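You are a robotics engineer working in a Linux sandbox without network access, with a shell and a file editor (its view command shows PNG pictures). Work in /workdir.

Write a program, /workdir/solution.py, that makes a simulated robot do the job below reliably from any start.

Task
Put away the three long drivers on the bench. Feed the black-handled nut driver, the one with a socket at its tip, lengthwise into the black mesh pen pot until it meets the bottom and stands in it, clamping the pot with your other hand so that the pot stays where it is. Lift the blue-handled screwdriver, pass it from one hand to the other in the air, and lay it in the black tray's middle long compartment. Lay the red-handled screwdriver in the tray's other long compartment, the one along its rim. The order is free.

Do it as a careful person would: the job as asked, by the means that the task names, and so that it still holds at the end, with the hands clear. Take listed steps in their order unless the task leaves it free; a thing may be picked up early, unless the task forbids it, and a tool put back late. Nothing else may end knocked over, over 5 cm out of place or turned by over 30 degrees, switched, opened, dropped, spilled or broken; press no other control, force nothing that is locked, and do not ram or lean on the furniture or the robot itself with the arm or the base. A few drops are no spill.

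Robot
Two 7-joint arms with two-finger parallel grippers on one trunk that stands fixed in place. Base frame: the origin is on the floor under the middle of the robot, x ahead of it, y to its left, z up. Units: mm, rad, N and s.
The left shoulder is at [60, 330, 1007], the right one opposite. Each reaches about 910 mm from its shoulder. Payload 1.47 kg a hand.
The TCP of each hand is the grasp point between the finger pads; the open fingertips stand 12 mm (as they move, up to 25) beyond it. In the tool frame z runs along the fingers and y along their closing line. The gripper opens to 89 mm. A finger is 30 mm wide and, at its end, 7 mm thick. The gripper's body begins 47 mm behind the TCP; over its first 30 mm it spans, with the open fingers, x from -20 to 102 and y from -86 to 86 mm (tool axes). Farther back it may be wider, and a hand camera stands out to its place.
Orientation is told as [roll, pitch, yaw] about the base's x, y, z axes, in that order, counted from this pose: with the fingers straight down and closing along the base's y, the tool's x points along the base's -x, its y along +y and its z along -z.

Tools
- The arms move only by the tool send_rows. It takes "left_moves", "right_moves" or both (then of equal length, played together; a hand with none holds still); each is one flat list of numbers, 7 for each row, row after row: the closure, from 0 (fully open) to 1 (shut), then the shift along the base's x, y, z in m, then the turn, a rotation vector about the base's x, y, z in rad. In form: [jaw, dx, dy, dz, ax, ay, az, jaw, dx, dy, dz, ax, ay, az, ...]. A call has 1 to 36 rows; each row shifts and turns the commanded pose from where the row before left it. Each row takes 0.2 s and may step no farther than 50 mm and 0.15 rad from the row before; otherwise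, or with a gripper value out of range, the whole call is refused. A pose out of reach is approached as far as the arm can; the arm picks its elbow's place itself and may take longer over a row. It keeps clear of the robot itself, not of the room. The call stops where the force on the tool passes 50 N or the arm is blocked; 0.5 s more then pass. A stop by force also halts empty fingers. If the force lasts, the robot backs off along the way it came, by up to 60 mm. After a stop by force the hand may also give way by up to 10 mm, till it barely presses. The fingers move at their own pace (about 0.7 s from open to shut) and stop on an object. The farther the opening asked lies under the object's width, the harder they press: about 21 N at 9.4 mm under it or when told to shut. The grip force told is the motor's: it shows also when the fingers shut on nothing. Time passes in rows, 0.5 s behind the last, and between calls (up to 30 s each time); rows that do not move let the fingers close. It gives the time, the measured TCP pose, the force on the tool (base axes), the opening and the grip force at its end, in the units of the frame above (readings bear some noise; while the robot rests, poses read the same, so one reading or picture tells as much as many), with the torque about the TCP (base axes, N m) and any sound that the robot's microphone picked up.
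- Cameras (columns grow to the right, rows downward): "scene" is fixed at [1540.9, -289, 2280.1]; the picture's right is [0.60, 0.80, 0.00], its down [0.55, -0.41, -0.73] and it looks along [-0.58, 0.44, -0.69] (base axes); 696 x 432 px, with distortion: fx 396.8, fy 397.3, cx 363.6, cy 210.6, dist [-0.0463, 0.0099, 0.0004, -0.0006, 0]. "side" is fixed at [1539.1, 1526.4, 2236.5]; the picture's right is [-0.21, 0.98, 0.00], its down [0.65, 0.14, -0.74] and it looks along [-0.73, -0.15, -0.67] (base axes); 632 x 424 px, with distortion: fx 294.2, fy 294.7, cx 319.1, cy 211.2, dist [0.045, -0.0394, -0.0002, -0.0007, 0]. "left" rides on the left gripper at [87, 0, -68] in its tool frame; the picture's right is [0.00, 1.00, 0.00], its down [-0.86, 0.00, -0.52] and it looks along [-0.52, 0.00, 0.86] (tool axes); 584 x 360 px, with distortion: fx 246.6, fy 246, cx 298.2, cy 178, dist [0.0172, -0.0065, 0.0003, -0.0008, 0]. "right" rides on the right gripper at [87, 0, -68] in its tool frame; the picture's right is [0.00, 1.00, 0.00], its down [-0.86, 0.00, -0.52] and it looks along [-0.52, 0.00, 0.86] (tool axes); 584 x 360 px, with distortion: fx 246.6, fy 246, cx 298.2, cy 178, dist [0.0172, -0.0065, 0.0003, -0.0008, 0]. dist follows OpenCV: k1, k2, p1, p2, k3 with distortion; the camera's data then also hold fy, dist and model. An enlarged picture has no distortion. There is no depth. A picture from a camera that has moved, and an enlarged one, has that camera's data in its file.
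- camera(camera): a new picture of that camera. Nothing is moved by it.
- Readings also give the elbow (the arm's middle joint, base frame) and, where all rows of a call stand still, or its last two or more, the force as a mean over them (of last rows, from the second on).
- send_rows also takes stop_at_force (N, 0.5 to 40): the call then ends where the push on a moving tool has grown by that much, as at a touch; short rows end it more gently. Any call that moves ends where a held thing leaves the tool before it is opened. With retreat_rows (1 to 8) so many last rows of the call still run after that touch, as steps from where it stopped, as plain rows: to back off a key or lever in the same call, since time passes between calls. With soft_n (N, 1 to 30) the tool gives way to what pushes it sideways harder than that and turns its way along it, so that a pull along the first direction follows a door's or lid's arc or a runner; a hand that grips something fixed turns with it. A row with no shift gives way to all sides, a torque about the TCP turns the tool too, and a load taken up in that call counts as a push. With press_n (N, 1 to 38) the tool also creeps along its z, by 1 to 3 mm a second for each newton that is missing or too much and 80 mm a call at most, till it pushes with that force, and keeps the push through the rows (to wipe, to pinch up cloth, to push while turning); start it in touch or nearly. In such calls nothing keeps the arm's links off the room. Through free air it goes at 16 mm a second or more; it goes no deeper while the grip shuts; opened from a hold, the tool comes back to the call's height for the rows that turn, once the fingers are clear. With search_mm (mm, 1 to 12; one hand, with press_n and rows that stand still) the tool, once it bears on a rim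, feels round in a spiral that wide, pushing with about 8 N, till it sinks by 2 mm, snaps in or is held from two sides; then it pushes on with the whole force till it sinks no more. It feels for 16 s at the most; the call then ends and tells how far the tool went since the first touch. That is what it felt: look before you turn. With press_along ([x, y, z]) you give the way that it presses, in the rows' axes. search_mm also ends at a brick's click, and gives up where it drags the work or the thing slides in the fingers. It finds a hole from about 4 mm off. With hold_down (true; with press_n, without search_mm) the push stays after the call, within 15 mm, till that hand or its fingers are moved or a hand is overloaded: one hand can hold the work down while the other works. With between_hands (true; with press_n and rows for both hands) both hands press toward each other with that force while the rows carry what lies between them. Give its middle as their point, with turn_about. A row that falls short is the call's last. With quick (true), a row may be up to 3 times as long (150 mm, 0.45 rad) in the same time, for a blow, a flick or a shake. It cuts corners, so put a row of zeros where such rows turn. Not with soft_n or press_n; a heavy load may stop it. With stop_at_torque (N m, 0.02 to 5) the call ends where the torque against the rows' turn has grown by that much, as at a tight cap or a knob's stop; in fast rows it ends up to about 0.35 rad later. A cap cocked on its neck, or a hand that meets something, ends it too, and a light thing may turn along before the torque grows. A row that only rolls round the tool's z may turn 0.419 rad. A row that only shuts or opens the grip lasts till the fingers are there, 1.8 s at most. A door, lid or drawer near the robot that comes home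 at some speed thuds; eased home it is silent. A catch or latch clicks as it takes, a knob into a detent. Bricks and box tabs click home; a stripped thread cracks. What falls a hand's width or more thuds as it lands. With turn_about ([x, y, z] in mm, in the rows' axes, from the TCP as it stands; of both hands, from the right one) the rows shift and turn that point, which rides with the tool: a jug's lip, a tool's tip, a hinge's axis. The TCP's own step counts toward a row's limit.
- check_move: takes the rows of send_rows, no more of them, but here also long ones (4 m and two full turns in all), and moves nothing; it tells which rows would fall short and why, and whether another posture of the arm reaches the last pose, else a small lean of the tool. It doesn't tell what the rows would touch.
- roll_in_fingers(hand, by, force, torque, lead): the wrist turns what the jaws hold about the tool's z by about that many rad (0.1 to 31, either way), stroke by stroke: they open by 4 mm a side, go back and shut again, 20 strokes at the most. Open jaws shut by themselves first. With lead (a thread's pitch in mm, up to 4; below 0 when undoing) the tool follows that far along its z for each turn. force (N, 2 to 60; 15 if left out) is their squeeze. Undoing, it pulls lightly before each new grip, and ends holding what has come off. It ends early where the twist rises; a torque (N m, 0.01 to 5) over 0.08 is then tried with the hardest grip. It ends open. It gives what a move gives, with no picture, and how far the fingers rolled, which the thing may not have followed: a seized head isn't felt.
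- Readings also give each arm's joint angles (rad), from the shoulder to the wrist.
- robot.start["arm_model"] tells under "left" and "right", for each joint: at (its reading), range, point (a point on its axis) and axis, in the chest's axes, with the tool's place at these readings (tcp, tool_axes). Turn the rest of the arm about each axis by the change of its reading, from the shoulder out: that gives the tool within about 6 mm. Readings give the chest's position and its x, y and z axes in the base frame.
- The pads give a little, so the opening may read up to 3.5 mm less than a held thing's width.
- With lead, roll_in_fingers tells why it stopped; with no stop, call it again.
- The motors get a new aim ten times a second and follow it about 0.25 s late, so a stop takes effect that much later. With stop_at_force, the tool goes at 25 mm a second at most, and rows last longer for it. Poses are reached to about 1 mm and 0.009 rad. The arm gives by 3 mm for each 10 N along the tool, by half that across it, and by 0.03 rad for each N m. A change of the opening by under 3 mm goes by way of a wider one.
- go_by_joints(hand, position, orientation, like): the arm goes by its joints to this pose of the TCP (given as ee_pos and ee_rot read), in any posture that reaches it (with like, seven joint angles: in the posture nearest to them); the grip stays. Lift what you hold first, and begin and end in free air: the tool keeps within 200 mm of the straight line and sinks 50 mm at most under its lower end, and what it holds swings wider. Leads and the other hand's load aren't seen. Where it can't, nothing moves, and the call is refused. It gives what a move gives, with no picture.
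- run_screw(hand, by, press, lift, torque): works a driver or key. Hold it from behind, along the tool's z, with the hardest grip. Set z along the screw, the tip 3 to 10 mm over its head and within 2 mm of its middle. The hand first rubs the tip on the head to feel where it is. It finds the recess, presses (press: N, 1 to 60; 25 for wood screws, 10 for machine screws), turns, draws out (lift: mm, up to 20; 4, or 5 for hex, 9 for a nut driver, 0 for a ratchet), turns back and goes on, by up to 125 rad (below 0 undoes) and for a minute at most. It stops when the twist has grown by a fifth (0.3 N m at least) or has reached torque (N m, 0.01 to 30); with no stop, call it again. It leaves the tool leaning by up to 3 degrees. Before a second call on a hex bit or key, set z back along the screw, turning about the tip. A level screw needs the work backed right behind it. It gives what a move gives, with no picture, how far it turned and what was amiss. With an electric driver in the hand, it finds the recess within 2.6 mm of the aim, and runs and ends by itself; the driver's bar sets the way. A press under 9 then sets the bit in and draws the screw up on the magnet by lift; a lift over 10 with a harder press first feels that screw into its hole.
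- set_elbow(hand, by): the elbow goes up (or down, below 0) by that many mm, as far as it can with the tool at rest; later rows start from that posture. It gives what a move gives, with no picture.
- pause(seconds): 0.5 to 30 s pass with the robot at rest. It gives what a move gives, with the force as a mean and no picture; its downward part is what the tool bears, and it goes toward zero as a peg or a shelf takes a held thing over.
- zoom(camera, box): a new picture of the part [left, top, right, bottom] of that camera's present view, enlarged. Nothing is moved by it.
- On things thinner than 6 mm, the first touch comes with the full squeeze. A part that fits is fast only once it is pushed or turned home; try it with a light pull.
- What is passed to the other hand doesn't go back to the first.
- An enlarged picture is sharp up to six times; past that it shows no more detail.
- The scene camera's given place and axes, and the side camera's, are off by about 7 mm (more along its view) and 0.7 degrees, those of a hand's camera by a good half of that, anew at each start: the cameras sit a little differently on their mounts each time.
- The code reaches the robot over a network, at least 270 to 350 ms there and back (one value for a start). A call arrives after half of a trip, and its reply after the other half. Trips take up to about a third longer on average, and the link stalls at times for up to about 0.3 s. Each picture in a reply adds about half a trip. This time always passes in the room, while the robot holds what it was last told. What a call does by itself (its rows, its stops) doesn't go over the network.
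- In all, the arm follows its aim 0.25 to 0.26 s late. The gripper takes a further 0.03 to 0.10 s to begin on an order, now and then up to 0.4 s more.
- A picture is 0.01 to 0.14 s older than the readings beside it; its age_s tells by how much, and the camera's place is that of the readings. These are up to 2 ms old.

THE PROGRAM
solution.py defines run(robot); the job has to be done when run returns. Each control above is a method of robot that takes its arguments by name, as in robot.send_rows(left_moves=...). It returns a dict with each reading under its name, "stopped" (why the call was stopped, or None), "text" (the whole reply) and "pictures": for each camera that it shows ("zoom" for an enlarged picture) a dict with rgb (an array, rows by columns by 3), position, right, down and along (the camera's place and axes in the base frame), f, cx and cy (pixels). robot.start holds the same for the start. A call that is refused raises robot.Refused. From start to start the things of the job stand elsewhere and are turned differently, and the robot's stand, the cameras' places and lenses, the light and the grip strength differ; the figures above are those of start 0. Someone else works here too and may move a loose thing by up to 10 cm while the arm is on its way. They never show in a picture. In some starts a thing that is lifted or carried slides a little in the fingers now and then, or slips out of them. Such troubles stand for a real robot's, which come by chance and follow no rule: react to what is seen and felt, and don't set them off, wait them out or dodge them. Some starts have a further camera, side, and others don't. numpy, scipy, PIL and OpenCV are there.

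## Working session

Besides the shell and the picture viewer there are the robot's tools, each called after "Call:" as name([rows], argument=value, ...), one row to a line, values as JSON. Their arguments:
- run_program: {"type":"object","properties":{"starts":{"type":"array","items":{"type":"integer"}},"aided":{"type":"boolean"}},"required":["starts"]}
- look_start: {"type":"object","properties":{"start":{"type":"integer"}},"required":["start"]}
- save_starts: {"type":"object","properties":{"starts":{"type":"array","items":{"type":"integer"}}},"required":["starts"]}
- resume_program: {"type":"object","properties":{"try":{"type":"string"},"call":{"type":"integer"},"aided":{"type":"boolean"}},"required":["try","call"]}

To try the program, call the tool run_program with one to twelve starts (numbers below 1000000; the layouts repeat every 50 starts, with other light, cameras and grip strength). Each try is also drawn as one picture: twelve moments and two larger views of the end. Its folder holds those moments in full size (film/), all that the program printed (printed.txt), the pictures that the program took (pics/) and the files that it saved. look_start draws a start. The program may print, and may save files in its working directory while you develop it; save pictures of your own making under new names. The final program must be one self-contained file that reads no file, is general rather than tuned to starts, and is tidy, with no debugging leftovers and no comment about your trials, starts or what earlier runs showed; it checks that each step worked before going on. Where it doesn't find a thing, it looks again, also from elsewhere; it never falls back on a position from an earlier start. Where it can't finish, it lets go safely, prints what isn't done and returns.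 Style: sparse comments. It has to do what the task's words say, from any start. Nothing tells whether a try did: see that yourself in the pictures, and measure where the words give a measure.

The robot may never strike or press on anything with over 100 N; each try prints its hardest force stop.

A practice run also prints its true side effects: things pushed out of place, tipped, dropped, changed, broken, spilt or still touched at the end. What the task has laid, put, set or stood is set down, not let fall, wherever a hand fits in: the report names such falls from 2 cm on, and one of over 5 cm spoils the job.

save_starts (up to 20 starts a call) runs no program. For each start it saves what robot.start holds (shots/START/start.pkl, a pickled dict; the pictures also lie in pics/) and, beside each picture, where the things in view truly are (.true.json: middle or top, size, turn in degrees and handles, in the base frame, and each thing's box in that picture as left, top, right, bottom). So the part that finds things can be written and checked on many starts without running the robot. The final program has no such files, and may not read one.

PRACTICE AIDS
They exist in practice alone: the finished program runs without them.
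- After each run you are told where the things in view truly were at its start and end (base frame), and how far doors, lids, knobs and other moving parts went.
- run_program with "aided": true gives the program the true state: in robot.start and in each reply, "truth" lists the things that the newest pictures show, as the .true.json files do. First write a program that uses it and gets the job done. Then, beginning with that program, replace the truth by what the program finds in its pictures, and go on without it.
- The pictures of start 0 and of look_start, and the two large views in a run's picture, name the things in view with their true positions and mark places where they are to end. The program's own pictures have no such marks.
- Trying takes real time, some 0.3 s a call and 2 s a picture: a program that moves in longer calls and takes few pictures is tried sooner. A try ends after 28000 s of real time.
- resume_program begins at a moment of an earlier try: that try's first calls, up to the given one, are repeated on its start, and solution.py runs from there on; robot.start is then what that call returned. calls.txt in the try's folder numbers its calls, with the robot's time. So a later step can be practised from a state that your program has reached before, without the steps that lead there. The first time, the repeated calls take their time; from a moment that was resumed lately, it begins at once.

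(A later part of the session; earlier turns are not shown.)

View /workdir/v/end.png

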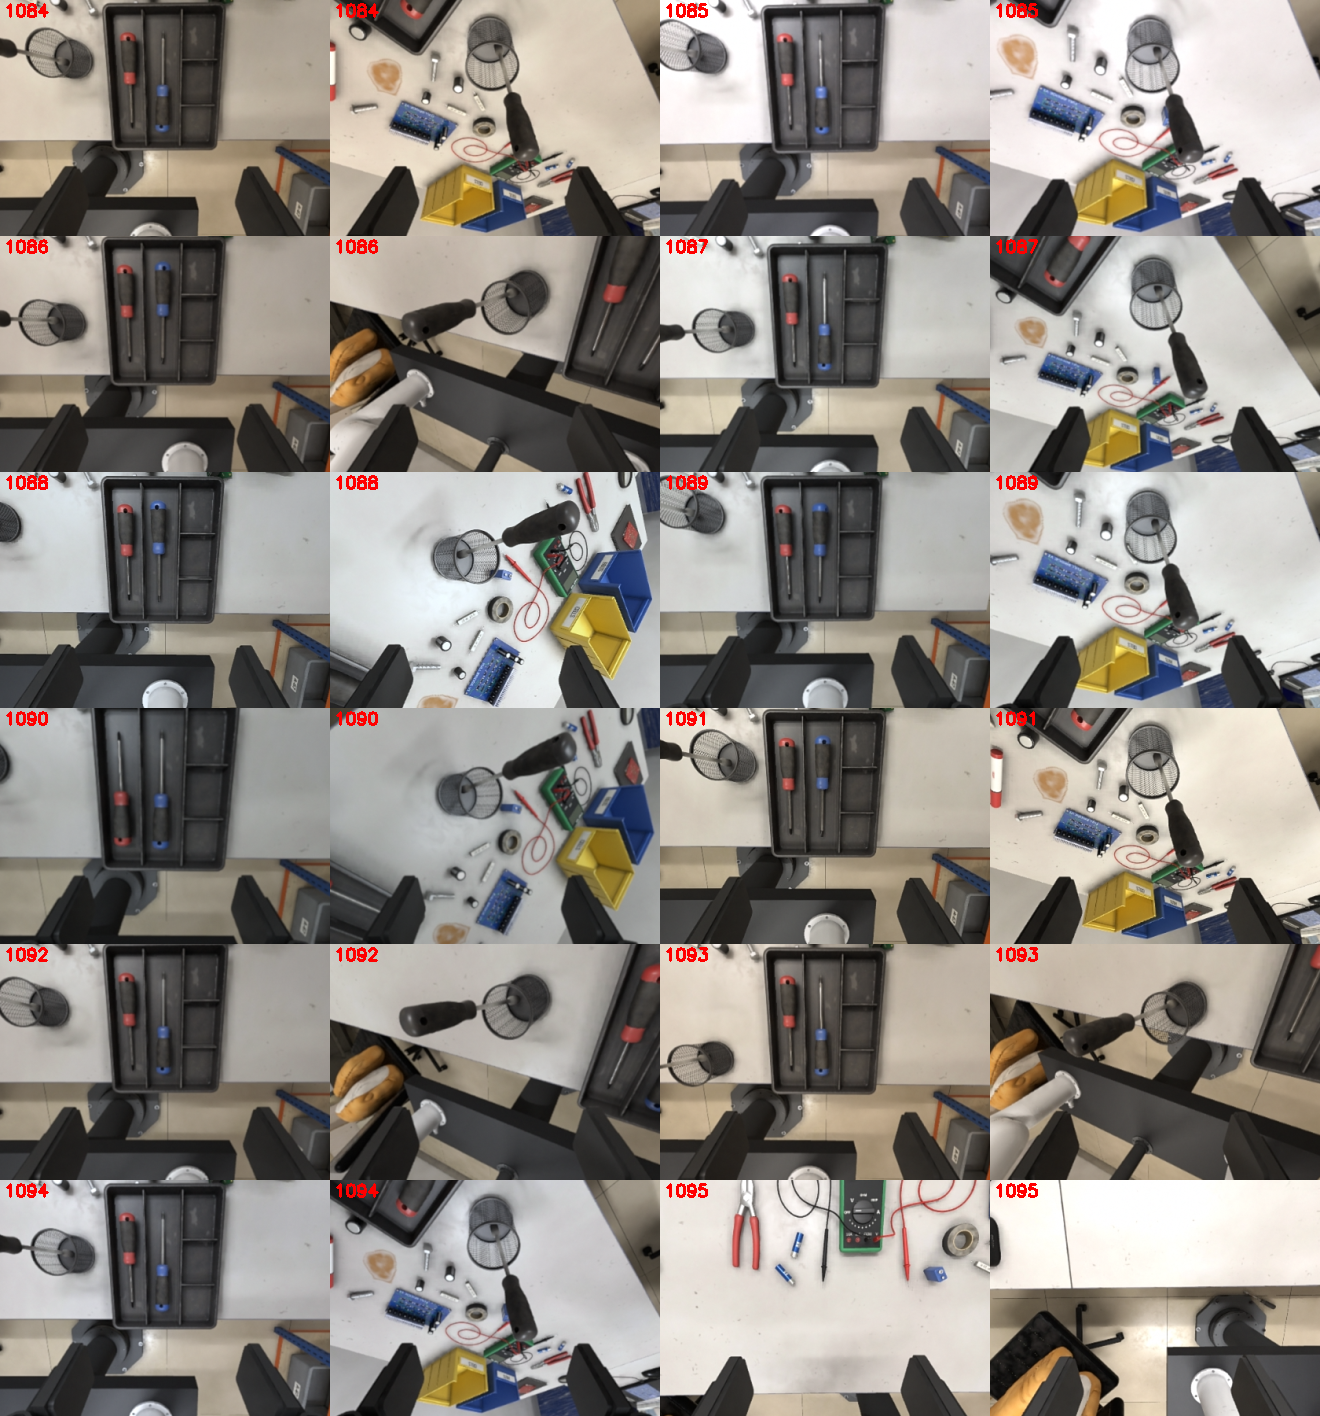

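View /workdir/runs/038_start1095/film.png

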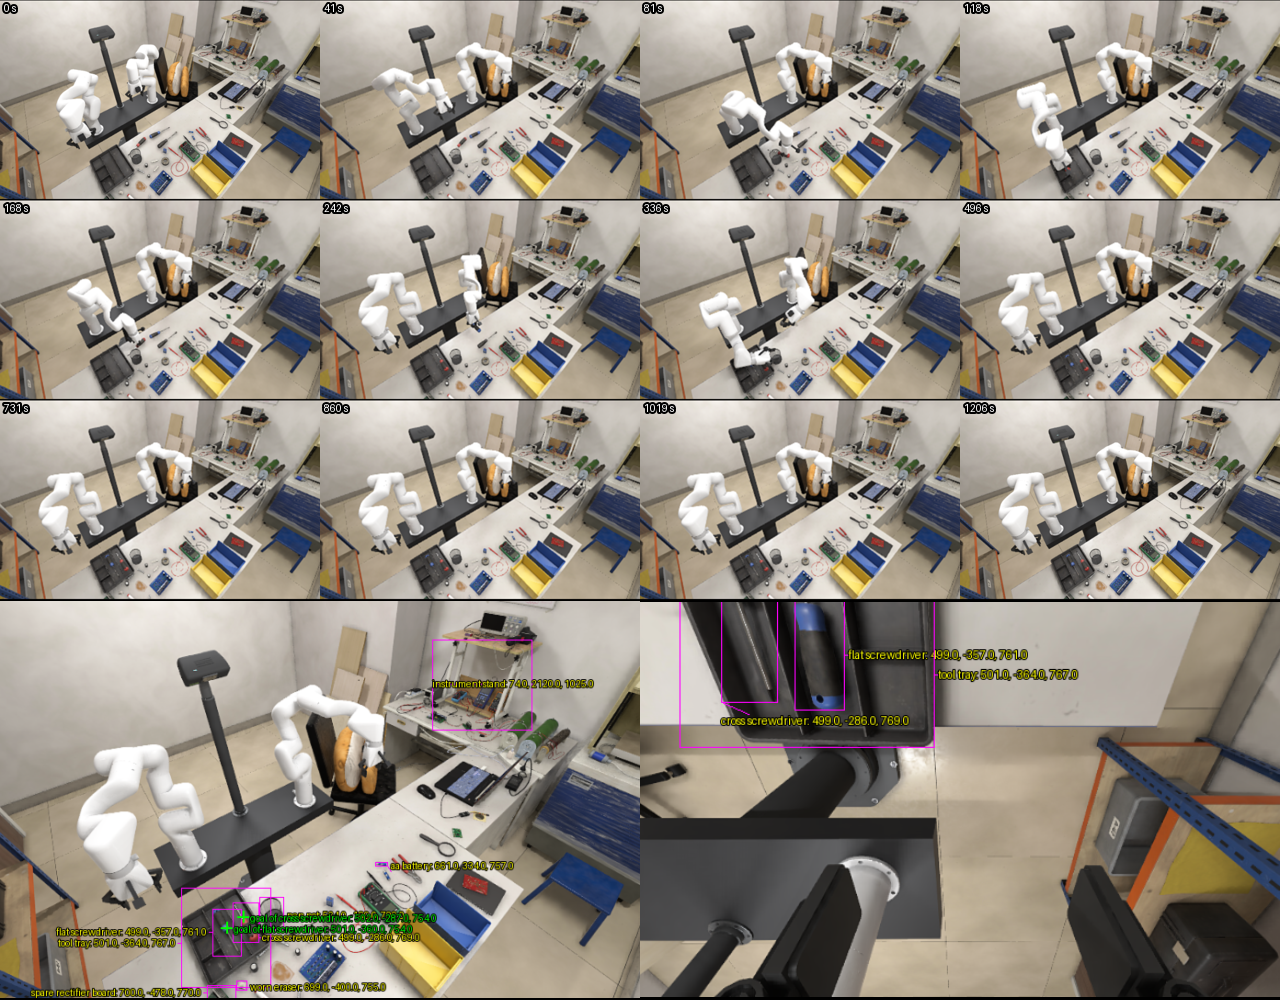

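```bash
cd /workdir && cat runs/038_start1095/printed.txt | head -80; wc -l runs/038_start1095/calls.txt; wc -l src/*.py solution.py
```

```text
Setback: the red screwdriver has slipped out of the right hand.
Setback: the red screwdriver has slipped out of the right hand.
Setback: the red screwdriver did not come to rest on the tray's floor.
Setback: the red screwdriver did not come to rest on the tray's floor.
Setback: the nut driver has slipped out of the left hand.
Setback: the nut driver was not found.
Setback: the nut driver was not found.
Setback: the nut driver was not found.
Setback: the nut driver is not where it was.
Setback: the nut driver is not where it was.
Setback: the nut driver was not found.
Not done: the nut driver has not been set down in its place.
345 runs/038_start1095/calls.txt
    95 src/a_head.py
   533 src/b_vision.py
   187 src/c_arms.py
   266 src/d_space.py
   541 src/e_job.py
    72 src/z_dev.py
  1622 solution.py
  3316 total
```

```bash
cd /workdir && cut -c1-170 runs/038_start1095/calls.txt | sed -n 1,215p
```

```text
1 4.0 s go_by_joints
2 4.3 s camera
3 8.3 s go_by_joints
4 8.7 s camera
5 15.7 s go_by_joints
6 18.6 s go_by_joints
7 20.7 s send_rows
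8 21.1 s camera
9 23.8 s send_rows
10 24.1 s camera
11 28.1 s send_rows
12 30.2 s send_rows
13 32.6 s send_rows
14 35.6 s send_rows
15 37.9 s send_rows
16 41.3 s go_by_joints
17 41.7 s camera
18 46.0 s go_by_joints
19 48.0 s send_rows
20 48.4 s camera
21 51.1 s send_rows
22 51.5 s camera
23 55.6 s send_rows
24 57.6 s send_rows
25 59.7 s send_rows
26 64.1 s send_rows
27 67.0 s send_rows
28 69.6 s send_rows
29 71.9 s go_by_joints
30 72.3 s camera
31 75.5 s go_by_joints
32 77.6 s send_rows
33 78.0 s camera
34 80.7 s send_rows
35 81.2 s camera
36 85.1 s send_rows
37 87.0 s send_rows
38 89.1 s send_rows
39 91.6 s send_rows
40 92.0 s camera
41 93.7 s go_by_joints
42 94.1 s camera
43 96.9 s send_rows
44 97.3 s camera
45 99.1 s send_rows
46 101.2 s send_rows
47 101.6 s camera
48 105.3 s send_rows
49 106.8 s go_by_joints
50 109.2 s send_rows
51 110.9 s send_rows
52 114.0 s go_by_joints
53 114.4 s camera
54 118.3 s go_by_joints
55 119.8 s go_by_joints
56 120.2 s camera
57 123.0 s send_rows
58 123.3 s camera
59 125.1 s send_rows
60 127.1 s send_rows
61 127.6 s camera
62 131.3 s send_rows
63 133.0 s go_by_joints
64 134.7 s send_rows
65 136.4 s send_rows
66 140.2 s go_by_joints
67 140.6 s camera
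68 144.5 s go_by_joints
69 146.9 s go_by_joints
70 148.6 s go_by_joints
71 154.7 s send_rows
72 157.3 s send_rows
73 160.5 s send_rows
74 162.5 s go_by_joints
75 164.5 s send_rows
76 164.8 s camera
77 167.7 s send_rows
78 168.1 s camera
79 172.0 s send_rows
80 173.9 s send_rows
81 176.0 s send_rows
82 183.1 s send_rows
83 185.6 s send_rows
84 186.0 s camera
85 188.9 s go_by_joints
86 189.2 s camera
87 192.8 s send_rows
88 193.2 s camera
89 195.0 s send_rows
90 198.7 s send_rows
91 200.4 s send_rows
92 203.7 s send_rows
93 205.8 s send_rows
94 207.4 s send_rows
95 209.3 s go_by_joints
96 209.7 s camera
97 212.0 s go_by_joints
98 214.7 s go_by_joints
99 217.7 s send_rows
100 218.1 s camera
101 220.8 s send_rows
102 221.3 s camera
103 225.2 s send_rows
104 227.3 s send_rows
105 229.4 s send_rows
106 236.3 s send_rows
107 238.8 s send_rows
108 239.2 s camera
109 241.6 s send_rows
110 244.4 s go_by_joints
111 246.4 s go_by_joints
112 249.6 s go_by_joints
113 249.9 s camera
114 250.6 s camera
115 253.4 s send_rows
116 253.8 s camera
117 254.3 s camera
118 257.9 s send_rows
119 260.0 s send_rows
120 262.1 s send_rows
121 265.2 s send_rows
122 269.4 s go_by_joints
123 269.8 s camera
124 272.5 s go_by_joints
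125 274.6 s go_by_joints
126 275.0 s camera
127 277.8 s send_rows
128 278.2 s camera
129 280.0 s send_rows
130 283.5 s send_rows
131 285.4 s send_rows
132 288.7 s send_rows
133 290.8 s send_rows
134 292.5 s send_rows
135 294.8 s go_by_joints
136 295.2 s camera
137 298.2 s go_by_joints
138 302.3 s go_by_joints
139 304.2 s send_rows
140 304.6 s camera
141 307.3 s send_rows
142 307.7 s camera
143 311.6 s send_rows
144 313.5 s send_rows
145 315.7 s send_rows
146 318.1 s send_rows
147 318.5 s camera
148 321.2 s send_rows
149 324.6 s go_by_joints
150 325.0 s camera
151 327.9 s send_rows
152 328.3 s camera
153 332.3 s send_rows
154 334.1 s send_rows
155 336.3 s go_by_joints
156 338.8 s go_by_joints
157 340.7 s send_rows
158 343.5 s send_rows
159 346.9 s go_by_joints
160 348.5 s send_rows
161 349.8 s go_by_joints
162 354.4 s go_by_joints
163 354.8 s camera
164 359.5 s go_by_joints
165 361.8 s send_rows
166 364.6 s go_by_joints
167 365.0 s camera
168 380.4 s send_rows
169 382.6 s go_by_joints
170 383.1 s camera
171 399.4 s go_by_joints
172 401.1 s send_rows
173 403.2 s go_by_joints
174 403.6 s camera
175 419.8 s send_rows
176 421.8 s go_by_joints
177 422.2 s camera
178 439.2 s go_by_joints
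179 440.9 s send_rows
180 443.1 s go_by_joints
181 443.4 s camera
182 454.4 s send_rows
183 456.3 s go_by_joints
184 456.7 s camera
185 465.7 s send_rows
186 467.9 s go_by_joints
187 468.3 s camera
188 479.6 s go_by_joints
189 482.0 s send_rows
190 483.7 s go_by_joints
191 484.1 s camera
192 496.2 s go_by_joints
193 498.6 s send_rows
194 500.0 s go_by_joints
195 500.4 s camera
196 512.8 s go_by_joints
197 514.5 s send_rows
198 517.8 s go_by_joints
199 518.2 s camera
200 523.4 s go_by_joints
201 525.1 s send_rows
202 528.5 s go_by_joints
203 528.9 s camera
204 543.7 s send_rows
205 546.0 s go_by_joints
206 546.4 s camera
207 562.0 s go_by_joints
208 563.7 s send_rows
209 566.6 s go_by_joints
210 567.0 s camera
211 585.0 s send_rows
212 587.1 s go_by_joints
213 587.5 s camera
214 605.1 s go_by_joints
215 606.8 s send_rows
```

```bash
cd /workdir && cat src/e_job.py
```

```text
# ---------------------------------------------------------------- the job

def seen_from(pose, state):
    return np.r_[pose.local(state[:3]), state[3:] @ pose.R]


def carried(pose, state):
    return np.r_[pose.apply(state[:3]), pose.R @ state[3:]]


def in_fingers(station, depth, flip, lean=0.0):
    """A driver's state in the tool frame when it is gripped at this station."""
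    axis = turn(Y, lean) @ X * flip
    return np.r_[depth * Z + (Driver.MIDDLE - station) * axis, axis]


def bringing(held, state, fingers):
    """The tool pose at which a held driver has this state, with the fingers pointing roughly that way."""
    R = pointing(state[3:], fingers) @ pointing(held[3:], Z).T
    return Pose(state[:3] - R @ held[:3], R)


class Job(Workplace):
    BARREL, MIDWAY, NECK, SHAFT = 33.0, 55.0, 89.0, 124.0
    TIPS, TIP_GAP, DEPTH, SPARE = fingertip(30.0), 2.5, 13.5, 5.0
    LANES = {CROSS: Tray.RIM_LANE, FLAT: Tray.MIDDLE_LANE}

    def __init__(self, robot):
        super().__init__(robot)
        self.passed, self.set_down, self.origins, self.clamper = set(), set(), {}, None

    def choose(self, hand, works, standoffs, costs, tries=40):
        """The cheapest work pose within reach, as its index, the posture at its standoff and its cost."""
        order = np.argsort(costs)
        order = order[np.isfinite(costs[order])]
        for first in range(0, min(len(order), 4 * tries), tries):
            some = order[first:first + tries]
            q, cost = self.postures(hand, [standoffs[i] for i in some], [works[i] for i in some])
            best = (cost + costs[some]).argmin()
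            if np.isfinite(cost[best]):
                return some[best], q[best], cost[best] + costs[some[best]]
        return None, None, np.inf

    def tightness(self, poses, spheres, without=(), hand=None, room=8.0, least=0.5):
        """A cost for coming close to things at these poses or just short of them."""
        p, R = stacked(poses)
        gap = np.min([self.gaps(placed(spheres, p - back * R[:, :, 2], R), hand, without) for back in (0, 15, 45)], 0)
        return np.where(gap > least, 6 * (np.maximum(room - gap, 0) / room) ** 2, np.inf)

    # ---- holding a driver

    def check_load(self, hand, views):
        """Measures how the driver sits in the fingers; tells by how much its tip or handle has shifted."""
        (driver, held), tool = self.loads[hand], self.rig.tool(hand)
        pivot = 10 * Z
        guesses = np.array([carried(tool, np.r_[pivot + R @ (held[:3] - pivot) + [x, 0, z], R @ held[3:]])
                            for R in (turn(Y, lean) for lean in range(-40, 41, 5))
                            for x in range(-32, 33, 4) for z in range(-8, 13, 4)])
        prior = np.diag([0.02, 1.5, 0.5, 1, 100, 30]) @ np.kron(np.eye(2), tool.R.T)
        around = carried(tool, held * [1, 0, 1, 1, 0, 1])
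        fits = [driver.best_fit(guesses, view, prior, 2.5, keep=3, around=around) for view in views]
        state = driver.refine(around, views, prior, around, 4.0)
        belief = max(driver.belief(state, view) for view in views)
        for other, other_belief in fits:
            if other_belief > belief + 0.1:
                state, belief = other, other_belief
        if belief < 0.25:
            return 0.0
        if len(views) > 1:
            state = driver.refine(state, views, prior, around)
        self.loads[hand] = driver, driver.tidy(seen_from(tool, state) * [1, 0, 1, 1, 0, 1])
        ends = [0, driver.length]
        return np.linalg.norm(driver.point(self.loads[hand][1], ends) - driver.point(held, ends), axis=1).max()

    def let_go(self, hand, spare, away):
        driver, held = self.loads[hand]
        self.rig.grip(hand, self.rig.width(hand) + spare)
        self.places[driver] = carried(self.rig.tool(hand), held)
        del self.loads[hand]
        self.rig.line(hand, self.rig.tool(hand).shifted(away))

    # ---- picking

    def grasp(self, driver, way):
        """The tool pose for a way of gripping, and by how much the surface below keeps it from the full depth."""
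        station, flip, lean, fingers, opening = way
        pose = bringing(in_fingers(station, self.DEPTH, flip, lean), self.places[driver], fingers)
        lowest = pose.p[2] + self.TIPS * pose.R[2, 2] - np.abs(pose.R[2, :2]) @ [15, opening / 2 + 6.5]
        short = max(0.0, self.floor_at(pose.p) + self.TIP_GAP - lowest) / max(-pose.R[2, 2], 0.1)
        return pose.back(short), short

    def plan_pick(self, driver, hands, stations):
        axis, upright = self.places[driver][3:], driver.upright(self.places[driver])
        angles = list(product((1, -1), (0,), range(0, 360, 30)) if upright else
                      product((1, -1), (0, 12, -12, 24, -24), range(-21, 22, 7)))
        if driver is NUT:
            # Leaning that far, the hand's camera would later be in the way of the pot.
            angles = [(flip, lean, roll) for flip, lean, roll in angles if flip < 0 or lean < 20]
        flips, leans, rolls = np.transpose(angles)
        ways, poses, costs = [], [], []
        spares = {30: 0} if upright else {15: 0, 7: 0.7, 4: 3.5}
        for station, spare in product(stations, spares):
            opening = driver.girth(station) + spare
            group = [(station, flip, lean, turn(axis, roll) @ (X if upright else -Z), opening)
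                     for flip, lean, roll in angles]
            grasps, short = zip(*(self.grasp(driver, way) for way in group))
            blind = (flips > 0) == (station > driver.MIDDLE)
            askew = 3 * stacked(grasps)[1][:, 2, 2] if upright else np.abs(leans) / 20 + np.abs(rolls) / 12
            closing = np.concatenate([hand_spheres(opening - less) for less in np.linspace(0, spare, 3)])
            fits = np.less(short, 6.5) & (bottom(placed(closing, *stacked(grasps))) > self.bench - 6)
            ways += group
            poses += grasps
            costs += list(np.where(fits, stations[station] + spares[spare], np.inf) + askew + 1.4 * blind
                          + 2 * ramp(np.array(short), 2.5, 6.5) + self.tightness(grasps, closing, [driver], least=-1.5))
        if not upright and np.isinf(costs).all():
            self.roll_free(driver)
            raise Lost(driver)
        plans = [(hand, *self.choose(hand, poses, [pose.back(130) for pose in poses], np.array(costs) + extra))
                 for hand, extra in hands.items()]
        hand, index, q, _ = min(plans, key=lambda plan: plan[3])
        if index is None:
            raise NoWay(f"the {driver.name} can't be gripped where it lies")
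        return hand, ways[index], q

    def pick(self, driver, hands, stations):
        """Lifts a driver with one of the hands at one of the stations, each given with a cost."""
        for _ in range(4):
            hand, way, q = self.plan_pick(driver, hands, stations)
            self.park(OTHER[hand])
            self.travel(hand, q)
            self.rig.grip(hand, way[-1])
            views = [self.rig.view(hand)]
            if max(self.follow(driver, views), 99 * self.refresh(views[-1], [driver])) > 10:
                continue
            self.rig.line(hand, self.grasp(driver, way)[0].back(50))
            views.append(self.rig.view(hand))
            if self.follow(driver, views) < 8 and not self.refresh(views[-1], [driver]):
                break
            self.rig.line(hand, self.rig.tool(hand).back(80))
        else:
            raise Failed(f"the {driver.name} does not lie still")
        pose = self.grasp(driver, way)[0]
        if self.rig.feel(hand, pose, 4, slow=6):
            if np.linalg.norm(self.rig.tool(hand).p - pose.p) > 6:
                raise Failed(f"the fingers met something over the {driver.name}")
            self.rig.line(hand, self.rig.tool(hand).back(self.TIP_GAP))
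        held = seen_from(self.rig.tool(hand), self.places[driver])
        if abs(self.rig.grip(hand, 0) - driver.girth(way[0])) > 6.5 or self.caught_tray(hand):
            self.rig.grip(hand, way[-1])
            raise Lost(driver)
        self.set_down.discard(driver)
        self.origins.setdefault(driver, self.places.pop(driver))
        self.loads[hand] = driver, held
        self.lift(hand)
        self.check_load(hand, [self.rig.view(hand)])

    def caught_tray(self, hand):
        """Tells from the weight whether the fingers hold a wall of the tray too."""
        tool = self.rig.tool(hand)
        if TRAY not in self.places or TRAY.distance(self.places[TRAY], tool.p[None])[0] > 40:
            return False
        self.rig.line(hand, tool.shifted(9 * Z))
        heavy = self.rig.weight(hand) > 2.2
        if heavy:
            self.rig.line(hand, tool)
        return heavy

    def lift(self, hand):
        top = self.rig.tool(hand).p[2] + 130
        self.rig.line(hand, self.rig.tool(hand).shifted(50 * Z))
        if pose := self.away_from_edge(hand, top):
            self.rig.line(hand, pose)
        tool = self.rig.tool(hand)
        self.rig.line(hand, tool.shifted((top - tool.p[2]) * Z))

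    def away_from_edge(self, hand, top):
        """A pose near by, if one is needed, from which a dropped load would not roll over the bench's front edge."""
        tool, arm = self.rig.tool(hand), self.rig.arms[hand]
        state = carried(tool, self.loads[hand][1])
        inward = min(self.places.get(TRAY, state)[0] - state[0], 130)
        if inward < 15 or Driver.upright(state):
            return None
        yaw, camera = np.degrees(np.arctan2([state[4], tool.R[1, 0]], [state[3], tool.R[0, 0]]))
        swings = 0, -yaw % 180, -yaw % 180 - 180
        ways = np.array(list(product(swings, (inward, inward / 2, 0), (0, 60, -60, 120, -120), (0, 70))))
        costs = (np.abs(ways) @ [1 / 150, -1 / 40, 1 / 100, 1 / 70] + 1.5 * np.abs(np.sin(np.radians(yaw + ways[:, 0])))
                 - 0.3 * np.cos(np.radians(camera + ways[:, 0])))
        for swing, *shift in ways[np.argsort(costs)]:
            end = tool.turned(turn(Z, swing), state[:3]).shifted(shift)
            path = [Pose(tool.p + share * (end.p - tool.p), turn(Z, share * swing) @ tool.R)
                    for share in np.linspace(0, 1, 16)]
            gaps = self.gaps(placed(self.outfit(hand), *stacked(path)), hand)
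            if gaps.min() > np.clip(gaps[0] - 1, 0, 12):
                q, strain = self.rig.joints(hand)[None], 0.0
                for pose in *path[5::5], end.shifted((top + 15 - end.p[2]) * Z):
                    q, more = arm.solve(*stacked([pose]), q, rounds=14)
                    strain = max(strain, more[0])
                if strain < 2:
                    return end if swing or any(shift) else None
        return None

    def roll_free(self, driver):
        """Rolls a driver away from what it lies against, under the shut fingertips."""
        state = self.places[driver]
        hand, side = "left" if state[1] > 0 else "right", unit(np.cross(Z, state[3:]))
        body = driver.spheres(state)[:8]
        side = max((side, -side), key=lambda way: self.gaps(body + np.r_[6 * way, 0], without=[driver]))
        poses = [Pose(driver.point(state, s) + (driver.radius(s) + fingertip(0)) * Z + 2 * side, pointing(-Z, way))
                 for s in (20, 40, 60) for way in (side, -side)]
        costs = self.tightness(poses, hand_spheres(0), [driver], least=-1.5)
        index, q, _ = self.choose(hand, poses, [pose.back(130) for pose in poses], costs)
        if index is None:
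            raise NoWay(f"the {driver.name} is hemmed in")
        self.park(OTHER[hand])
        self.travel(hand, q)
        self.rig.grip(hand, 0)
        self.rig.line(hand, poses[index].back(25))
        if self.rig.feel(hand, poses[index].back(-6), 2, slow=14):
            self.rig.rows(hand, np.tile(np.r_[1.5 * side, 0, 0, 0], (15, 1)), press_n=3)
        self.rig.line(hand, self.rig.tool(hand).back(130))

    # ---- passing

    def taking(self, giver, flip=None):
        """How the other hand can grip the free part of the handle: its pose in the giver's tool frame."""
        driver, held = self.loads[giver]
        mine, options = self.outfit(giver)[:-len(driver.spheres(held))], []
        for station in np.arange(19.0, 96.0, 2.0):
            way = flip or (1 if station < driver.MIDDLE else -1)
            pose = bringing(in_fingers(station, self.DEPTH + 1, way), held, -Z)
            theirs = placed(hand_spheres(34), pose.p, pose.R)
            gap = (cdist(mine[:, :3], theirs[:, :3]) - mine[:, 3:] - theirs[:, 3]).min()
            off = min(abs(station - self.BARREL), abs(station - self.NECK))
            options.append((off + 4 * max(0, 12 - gap), pose))
        return min(options, key=lambda option: option[0])[1]

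    def plan_pass(self, giver):
        taker, held, take = OTHER[giver], self.loads[giver][1], self.taking(giver)
        gives, costs = [], []
        for x, y, z, swing, roll in product((-20, 30, 70), range(-100, 251, 70), (170, 220), (-25, 0, 25),
                                            range(0, 360, 90)):
            middle, fingers = np.array([self.places[TRAY][0] + x, y, self.bench + z]), turn(Z, swing) @ Y * -SIDE[giver]
            over_pot = ramp(np.linalg.norm((middle - self.places[POT])[:2]), 220, 100) if POT in self.places else 0
            gives.append(bringing(held, np.r_[middle, turn(fingers, roll) @ Z], fingers))
            costs.append(z / 100 + abs(swing) / 80 + abs(x - 30) / 200 + abs(y) / 400 + (roll % 180 == 0) + over_pot)
        takes = [Pose(give.apply(take.p), give.R @ take.R) for give in gives]
        for hand, poses in ((giver, gives), (taker, takes)):
            costs = costs + self.tightness(poses, self.outfit(hand, 60), room=50)
        some = np.argsort(costs)[:120]
        gives, takes = ([poses[i] for i in some] for poses in (gives, takes))
        q_give, cost_give = self.postures(giver, gives, [pose.back(110) for pose in gives])
        q_take, cost_take = self.postures(taker, [pose.back(120) for pose in takes], takes)
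        total = costs[some] + cost_give + cost_take
        if not np.isfinite(total.min()):
            raise Failed("the hands can't meet")
        return q_give[total.argmin()], q_take[total.argmin()]

    def hand_over(self, giver):
        taker, driver = OTHER[giver], self.loads[giver][0]
        self.rig.grip(taker, 60)
        for hand, q in zip((giver, taker), self.plan_pass(giver)):
            self.travel(hand, q)
        for _ in range(3):
            self.check_load(giver, [self.rig.view(giver), self.rig.view(taker)])
            tool = self.rig.tool(giver)
            flip = np.sign(self.rig.tool(taker).R[:, 0] @ tool.R @ self.loads[giver][1][3:])
            take = self.taking(giver, flip)
            pose = Pose(tool.apply(take.p), tool.R @ take.R)
            if np.linalg.norm(self.rig.tool(taker).p - pose.back(50).p) < 6:
                break
            self.rig.line(taker, pose.back(50))
        touched = self.rig.feel(taker, pose, 4)
        if touched or not 18 < self.rig.grip(taker, 0) < 37:
            self.rig.grip(taker, 60)
            self.rig.line(taker, pose.back(120))
            raise Failed(f"the {taker} hand did not get hold of the {driver.name}")
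        state = carried(self.rig.tool(giver), self.loads.pop(giver)[1])
        self.loads[taker] = driver, seen_from(self.rig.tool(taker), state)
        self.rig.grip(giver, 60)
        self.passed.add(driver)
        self.rig.line(giver, self.rig.tool(giver).back(110))
        self.park(giver)
        self.check_load(taker, [self.rig.view(taker)])

    # ---- laying in the tray

    def laying(self, hand, way):
        (driver, held), (flip, along, aside, roll) = self.loads[hand], way
        foot = np.array([along + flip * (driver.MIDDLE - driver.length / 2), self.LANES[driver] + aside, TRAY.FLOOR])
        state = carried(TRAY.pose(self.places[TRAY]), driver.lying(foot, flip * X))
        return bringing(held, state, turn(state[3:], roll) @ -Z)

    def plan_lay(self, hand, flips=(1, -1)):
        ways = list(product(flips, (0, 9, -9, 18, -18), (0, 2, -2), (0, 4, -4, 8, -8)))
        poses = [self.laying(hand, way) for way in ways]
        opened = self.outfit(hand, self.rig.width(hand) + self.SPARE)
        costs = np.abs(ways) @ [0, 0.07, 0.1, 0.1] + self.tightness(poses, opened, least=-2.5)
        index, q, _ = self.choose(hand, poses, [pose.shifted(130 * Z) for pose in poses], costs)
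        if index is None:
            raise Failed("there is no room for the hand in the tray")
        return ways[index], q

    def check_over_tray(self, hand, close=False):
        view = self.rig.view(hand)
        state = TRAY.align(self.places[TRAY], view)
        if state is not None:
            self.places[TRAY] = state
        elif close and TRAY not in self.hints:
            raise Lost(TRAY)
        return self.check_load(hand, [view])

    def on_floor(self, hand, way):
        """Whether a touch was the tray's floor; an early one is only if the driver has sunk in the fingers."""
        height = self.rig.tool(hand).p[2]
        if height > self.laying(hand, way).p[2] + 11:
            self.check_load(hand, [self.rig.view(hand)])
        return height <= self.laying(hand, way).p[2] + 11

    def lay(self, hand):
        driver = self.loads[hand][0]
        self.park(OTHER[hand])
        for _ in range(4):
            way, q = self.plan_lay(hand)
            self.travel(hand, q)
            if self.check_over_tray(hand) > 25:
                continue
            way = self.plan_lay(hand, way[:1])[0]
            self.rig.line(hand, self.laying(hand, way).shifted(50 * Z))
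            if self.check_over_tray(hand, close=True) < 12:
                break
            self.rig.line(hand, self.rig.tool(hand).shifted(80 * Z))
        else:
            raise Failed(f"the {driver.name} does not sit still in the fingers")
        pose = self.laying(hand, way)
        self.rig.line(hand, pose.shifted(45 * Z))
        if not (self.rig.feel(hand, pose.shifted(-14 * Z), 3, slow=22) and self.on_floor(hand, way)):
            raise Failed(f"the {driver.name} did not come to rest on the tray's floor")
        self.set_down.add(driver)
        self.let_go(hand, self.SPARE, -130 * self.rig.tool(hand).R[:, 2])
        self.rig.grip(hand, FULL_OPEN)

    def in_lane(self, driver):
        if driver not in self.places or TRAY not in self.places:
            return False
        ends = TRAY.pose(self.places[TRAY]).local(driver.point(self.places[driver], [0, driver.MIDDLE, driver.length]))
        return bool((np.abs(ends - [0, self.LANES[driver], 16]) < [[146, 30, 17], [146, 30, 12], [146, 44, 17]]).all())

    def tray_hand(self):
        return "left" if self.places.get(TRAY, -Y)[1] > 0 else "right"

    def stow(self, driver):
        near = self.tray_hand()
        far, to_pass = OTHER[near], {self.NECK: 0, self.BARREL: 1, self.SHAFT: 7}
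        if driver is FLAT and driver not in self.passed and not self.holder(driver):
            self.pick(driver, {far: 0}, to_pass)
        elif not self.holder(driver):
            try:
                self.pick(driver, {near: 0}, {self.NECK: 0, self.BARREL: 1, self.MIDWAY: 2, self.SHAFT: 5})
            except NoWay:
                self.pick(driver, {far: 0}, {**to_pass, self.NECK: 2})
        if self.holder(driver) == far:
            self.hand_over(far)
        self.lay(near)

    # ---- the pen pot

    def clamping(self, way):
        swing, pitch = way
        fingers = heading(np.radians(swing)) * np.cos(np.radians(pitch)) - Z * np.sin(np.radians(pitch))
        return Pose(self.places[POT] + 82 * Z - 5 * fingers, pointing(fingers, Z))

    def clamp(self, hand):
        self.rig.grip(hand, FULL_OPEN)
        for _ in range(4):
            ways = [(-SIDE[hand] * swing, pitch) for swing in range(15, 136, 15) for pitch in (15, 20, 25)]
            poses = [self.clamping(way) for way in ways]
            costs = (np.abs(np.abs(ways) - [75, 15]) @ [0.015, 0.06]
                     + self.tightness(poses, self.outfit(hand), [POT], hand, room=20))
            index, q, _ = self.choose(hand, poses, [pose.back(120).shifted(50 * Z) for pose in poses], costs)
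            if index is None:
                raise Failed("the pen pot can't be clamped where it stands")
            self.travel(hand, q)
            views = [self.rig.view(hand)]
            if self.follow(POT, views) > 12:
                continue
            self.rig.line(hand, self.clamping(ways[index]).back(65))
            views.append(self.rig.view(hand))
            if self.follow(POT, views) < 8:
                break
            self.rig.line(hand, self.rig.tool(hand).back(55).shifted(50 * Z))
        else:
            raise Failed("the pen pot does not stand still")
        self.clamper = hand
        touched = self.rig.feel(hand, self.clamping(ways[index]), 4)
        if touched or abs(self.rig.grip(hand, 60) - 2 * POT.RADIUS) > 6:
            raise Failed("the fingers did not close on the pen pot")

    def feeding(self, hand, swing, lean=0.0):
        """The tool pose at which the nut driver stands in the pot: upright, or leaning on the rim by the hand."""
        fingers = heading(np.radians(swing))
        up = turn(np.cross(fingers, Z), lean) @ Z
        offset = POT.INNER - 1.5 - POT.HEIGHT * np.tan(np.radians(lean)) if lean else 10.0
        middle = self.places[POT] - offset * fingers + POT.FLOOR * Z + (NUT.length - NUT.MIDDLE) * up
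        return bringing(self.loads[hand][1], np.r_[middle, -up], fingers)

    def feed(self, hand):
        swings = np.arange(0, 181, 10) * -SIDE[hand]
        poses = [self.feeding(hand, swing) for swing in swings]
        costs = (np.abs(np.abs(swings) - 80) / 60 + self.tightness(poses, self.outfit(hand), [POT], hand, room=25)
                 + self.tightness(poses, hand_spheres(self.rig.width(hand))))
        index, q, _ = self.choose(hand, poses, [pose.shifted((POT.HEIGHT + 30) * Z).back(140) for pose in poses], costs)
        if index is None:
            raise Failed("the nut driver can't be brought over the pen pot")
        swing = swings[index]
        self.travel(hand, q)
        for height in (30, 15):
            self.check_load(hand, [self.rig.view(hand)])
            self.rig.line(hand, self.feeding(hand, swing).shifted((POT.HEIGHT + height) * Z))
        pose = self.feeding(hand, swing)
        touched = self.rig.feel(hand, pose.shifted(-10 * Z), 3, slow=17)
        high = self.rig.tool(hand).p[2] - pose.p[2]
        if not touched or high > 30:
            raise Failed("the nut driver did not meet the bottom of the pen pot")
        self.rig.feel(hand, self.feeding(hand, swing, 6.0).shifted((high + 0.7) * Z), 4, slow=15)
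        self.set_down.add(NUT)
        self.let_go(hand, 36, 30 * Z - 140 * heading(np.radians(swing)))

    def unclamp(self):
        hand, self.clamper = self.clamper, None
        self.rig.grip(hand, FULL_OPEN)
        self.rig.line(hand, self.rig.tool(hand).back(100))

    def in_pot(self):
        if NUT not in self.places or POT not in self.places:
            return False
        tip = NUT.point(self.places[NUT], NUT.length) - self.places[POT]
        return bool(np.hypot(*tip[:2]) < POT.INNER + 15 and tip[2] < 22 and NUT.upright(self.places[NUT]))

    def stand(self):
        if not self.holder(NUT):
            near = self.tray_hand()
            self.pick(NUT, {OTHER[near]: 0, near: 3}, {self.BARREL: 0, self.MIDWAY: 1, self.NECK: 3, self.SHAFT: 8})
        hand = self.holder(NUT)
        if SIDE[hand] * (self.rig.tool(hand).p[1] - self.places[POT][1]) < 140:
            self.park(hand)
        self.clamp(OTHER[hand])
        self.feed(hand)
        self.unclamp()
        self.park(hand)

    # ---- checking

    def inspect(self, home, driver):
        """Looks at the tray or the pot and at the driver that should be in it."""
        hand = "left" if self.places[home][1] > 150 else "right"
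        self.park(OTHER[hand])
        self.rig.grip(hand, FULL_OPEN)
        if home is POT:
            sights = [turn(Z, swing) @ [0, -0.7 * SIDE[hand], -1] for swing in (-40, 40, 0)]
            view = self.look_at(hand, self.places[POT] + 130 * Z, 280, sights)
        else:
            view = self.look_at(hand, self.places[TRAY][:3], 380)
        self.follow(home, [view])
        self.follow(driver, [view], self.FAINT)

    def in_place(self, driver):
        return driver in self.set_down and (self.in_pot() if driver is NUT else self.in_lane(driver))

    # ---- when something goes wrong

    def withdraw(self):
        """Brings both hands out from between the things."""
        for hand in sorted(HANDS, key=lambda h: (h in self.loads) + 2 * (h == self.clamper)):
            short = -self.headroom(hand, self.rig.joints(hand)[None])[0]
            with suppress(Failed):
                if hand == self.clamper:
                    self.unclamp()
                elif hand in self.loads and short > 5:
                    self.rig.line(hand, self.rig.tool(hand).shifted(140 * Z))
                elif short > 5:
                    self.rig.line(hand, self.rig.tool(hand).back(90).shifted(20 * Z))

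    def put_back(self, hand):
        """Lays a held driver where it was first picked up."""
        driver, held = self.loads[hand]
        origin = self.origins[driver]
        pose = bringing(held, origin, -Z)
        if pose.R[2, 2] > -0.8:
            pose = Pose(origin[:3], pointing(-Z, origin[3:]))
        pose = pose.shifted((self.bench - bottom(placed(self.outfit(hand), pose.p, pose.R))) * Z)
        self.park(OTHER[hand])
        self.go_to_one(hand, [pose.shifted(110 * Z)])
        self.rig.feel(hand, pose.shifted(-15 * Z), 3, slow=24)
        self.let_go(hand, 14, 130 * Z)

    def put_away(self, driver):
        """Brings a driver to its place and looks that it is there; tells whether it is."""
        home, patience, stuck = POT if driver is NUT else TRAY, 12, 0
        while patience > 0:
            try:
                self.locate(home, driver)
                if stuck >= 2 and self.holder(driver):
                    self.put_back(self.holder(driver))
                    stuck = 0
                if not self.in_place(driver):
                    self.stand() if driver is NUT else self.stow(driver)
                self.inspect(home, driver)
                if not self.in_place(driver):
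                    raise Failed(f"the {driver.name} is not in its place")
                return True
            except Failed as failure:
                print(f"Setback: {failure}.")
                self.withdraw()
                patience -= failure.cost
                stuck = (stuck + 1) * bool(self.holder(driver))
                if isinstance(failure, Lost):
                    self.doubt(failure.thing)
                elif not isinstance(failure, Slipped):
                    for thing in [home] if self.holder(driver) else set(DRIVERS) - self.set_down:
                        self.doubt(thing)
        if self.holder(driver):
            with suppress(Failed):
                self.put_back(self.holder(driver))
        return False

    def run(self):
        self.survey()
        # The second round takes up what is left and checks that nothing was disturbed later.
        for _ in range(2):
            left_out = [driver for driver in (CROSS, FLAT, NUT) if not self.put_away(driver)]
        for hand in HANDS:
            with suppress(Failed):
                self.park(hand)
        for driver in left_out:
            print(f"Not done: the {driver.name} has not been set down in its place.")


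def run(robot):
    Job(robot).run()
```

```bash
cd /workdir && ls runs/038_start1095/pics | grep png | head -50 | tr '\n' ' '; ls runs/038_start1095/film; cat t_end.py
```

```text
000_left.png 000_right.png 000_scene.png 000_side.png 002_left.png 005_right.png 011_right.png 013_right.png 023_right.png 027_right.png 029_right.png 040_right.png 044_right.png 047_right.png 053_right.png 056_right.png 058_right.png 062_right.png 070_left.png 074_right.png 076_right.png 080_right.png 088_left.png 099_right.png 102_right.png 109_right.png 111_right.png 114_right.png 123_right.png 128_left.png 130_left.png 137_left.png 143_left.png 144_right.png 146_left.png 147_right.png 155_right.png 158_right.png 160_right.png 169_right.png 174_left.png 176_left.png 181_left.png 185_right.png 187_right.png 200_right.png 204_left.png 208_left.png 213_right.png 216_right.png 00_0s.png
01_41s.png
02_81s.png
03_118s.png
04_168s.png
05_242s.png
06_336s.png
07_496s.png
08_731s.png
09_860s.png
10_1019s.png
11_1206s.png
import glob,sys,cv2,numpy as np
rows=[]
runs=sorted(glob.glob(f'runs/{sys.argv[1]}_*'))
for run in runs:
    ps=[p for p in sorted(glob.glob(run+'/pics/*.png')) if 'left' in p or 'right' in p]
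    ims=[]
    for p in ps[-2:]:
        im=cv2.imread(p); im=cv2.resize(im[10:310,90:510],(330,236),interpolation=cv2.INTER_AREA)
        cv2.putText(im,run.split('start')[1],(4,16),0,0.55,(0,0,255),2); ims.append(im)
    rows.append(np.hstack(ims))
while len(rows)%2: rows.append(rows[0]*0)
cv2.imwrite('v/end.png',np.vstack([np.hstack(rows[i:i+2]) for i in range(0,len(rows),2)]))
```

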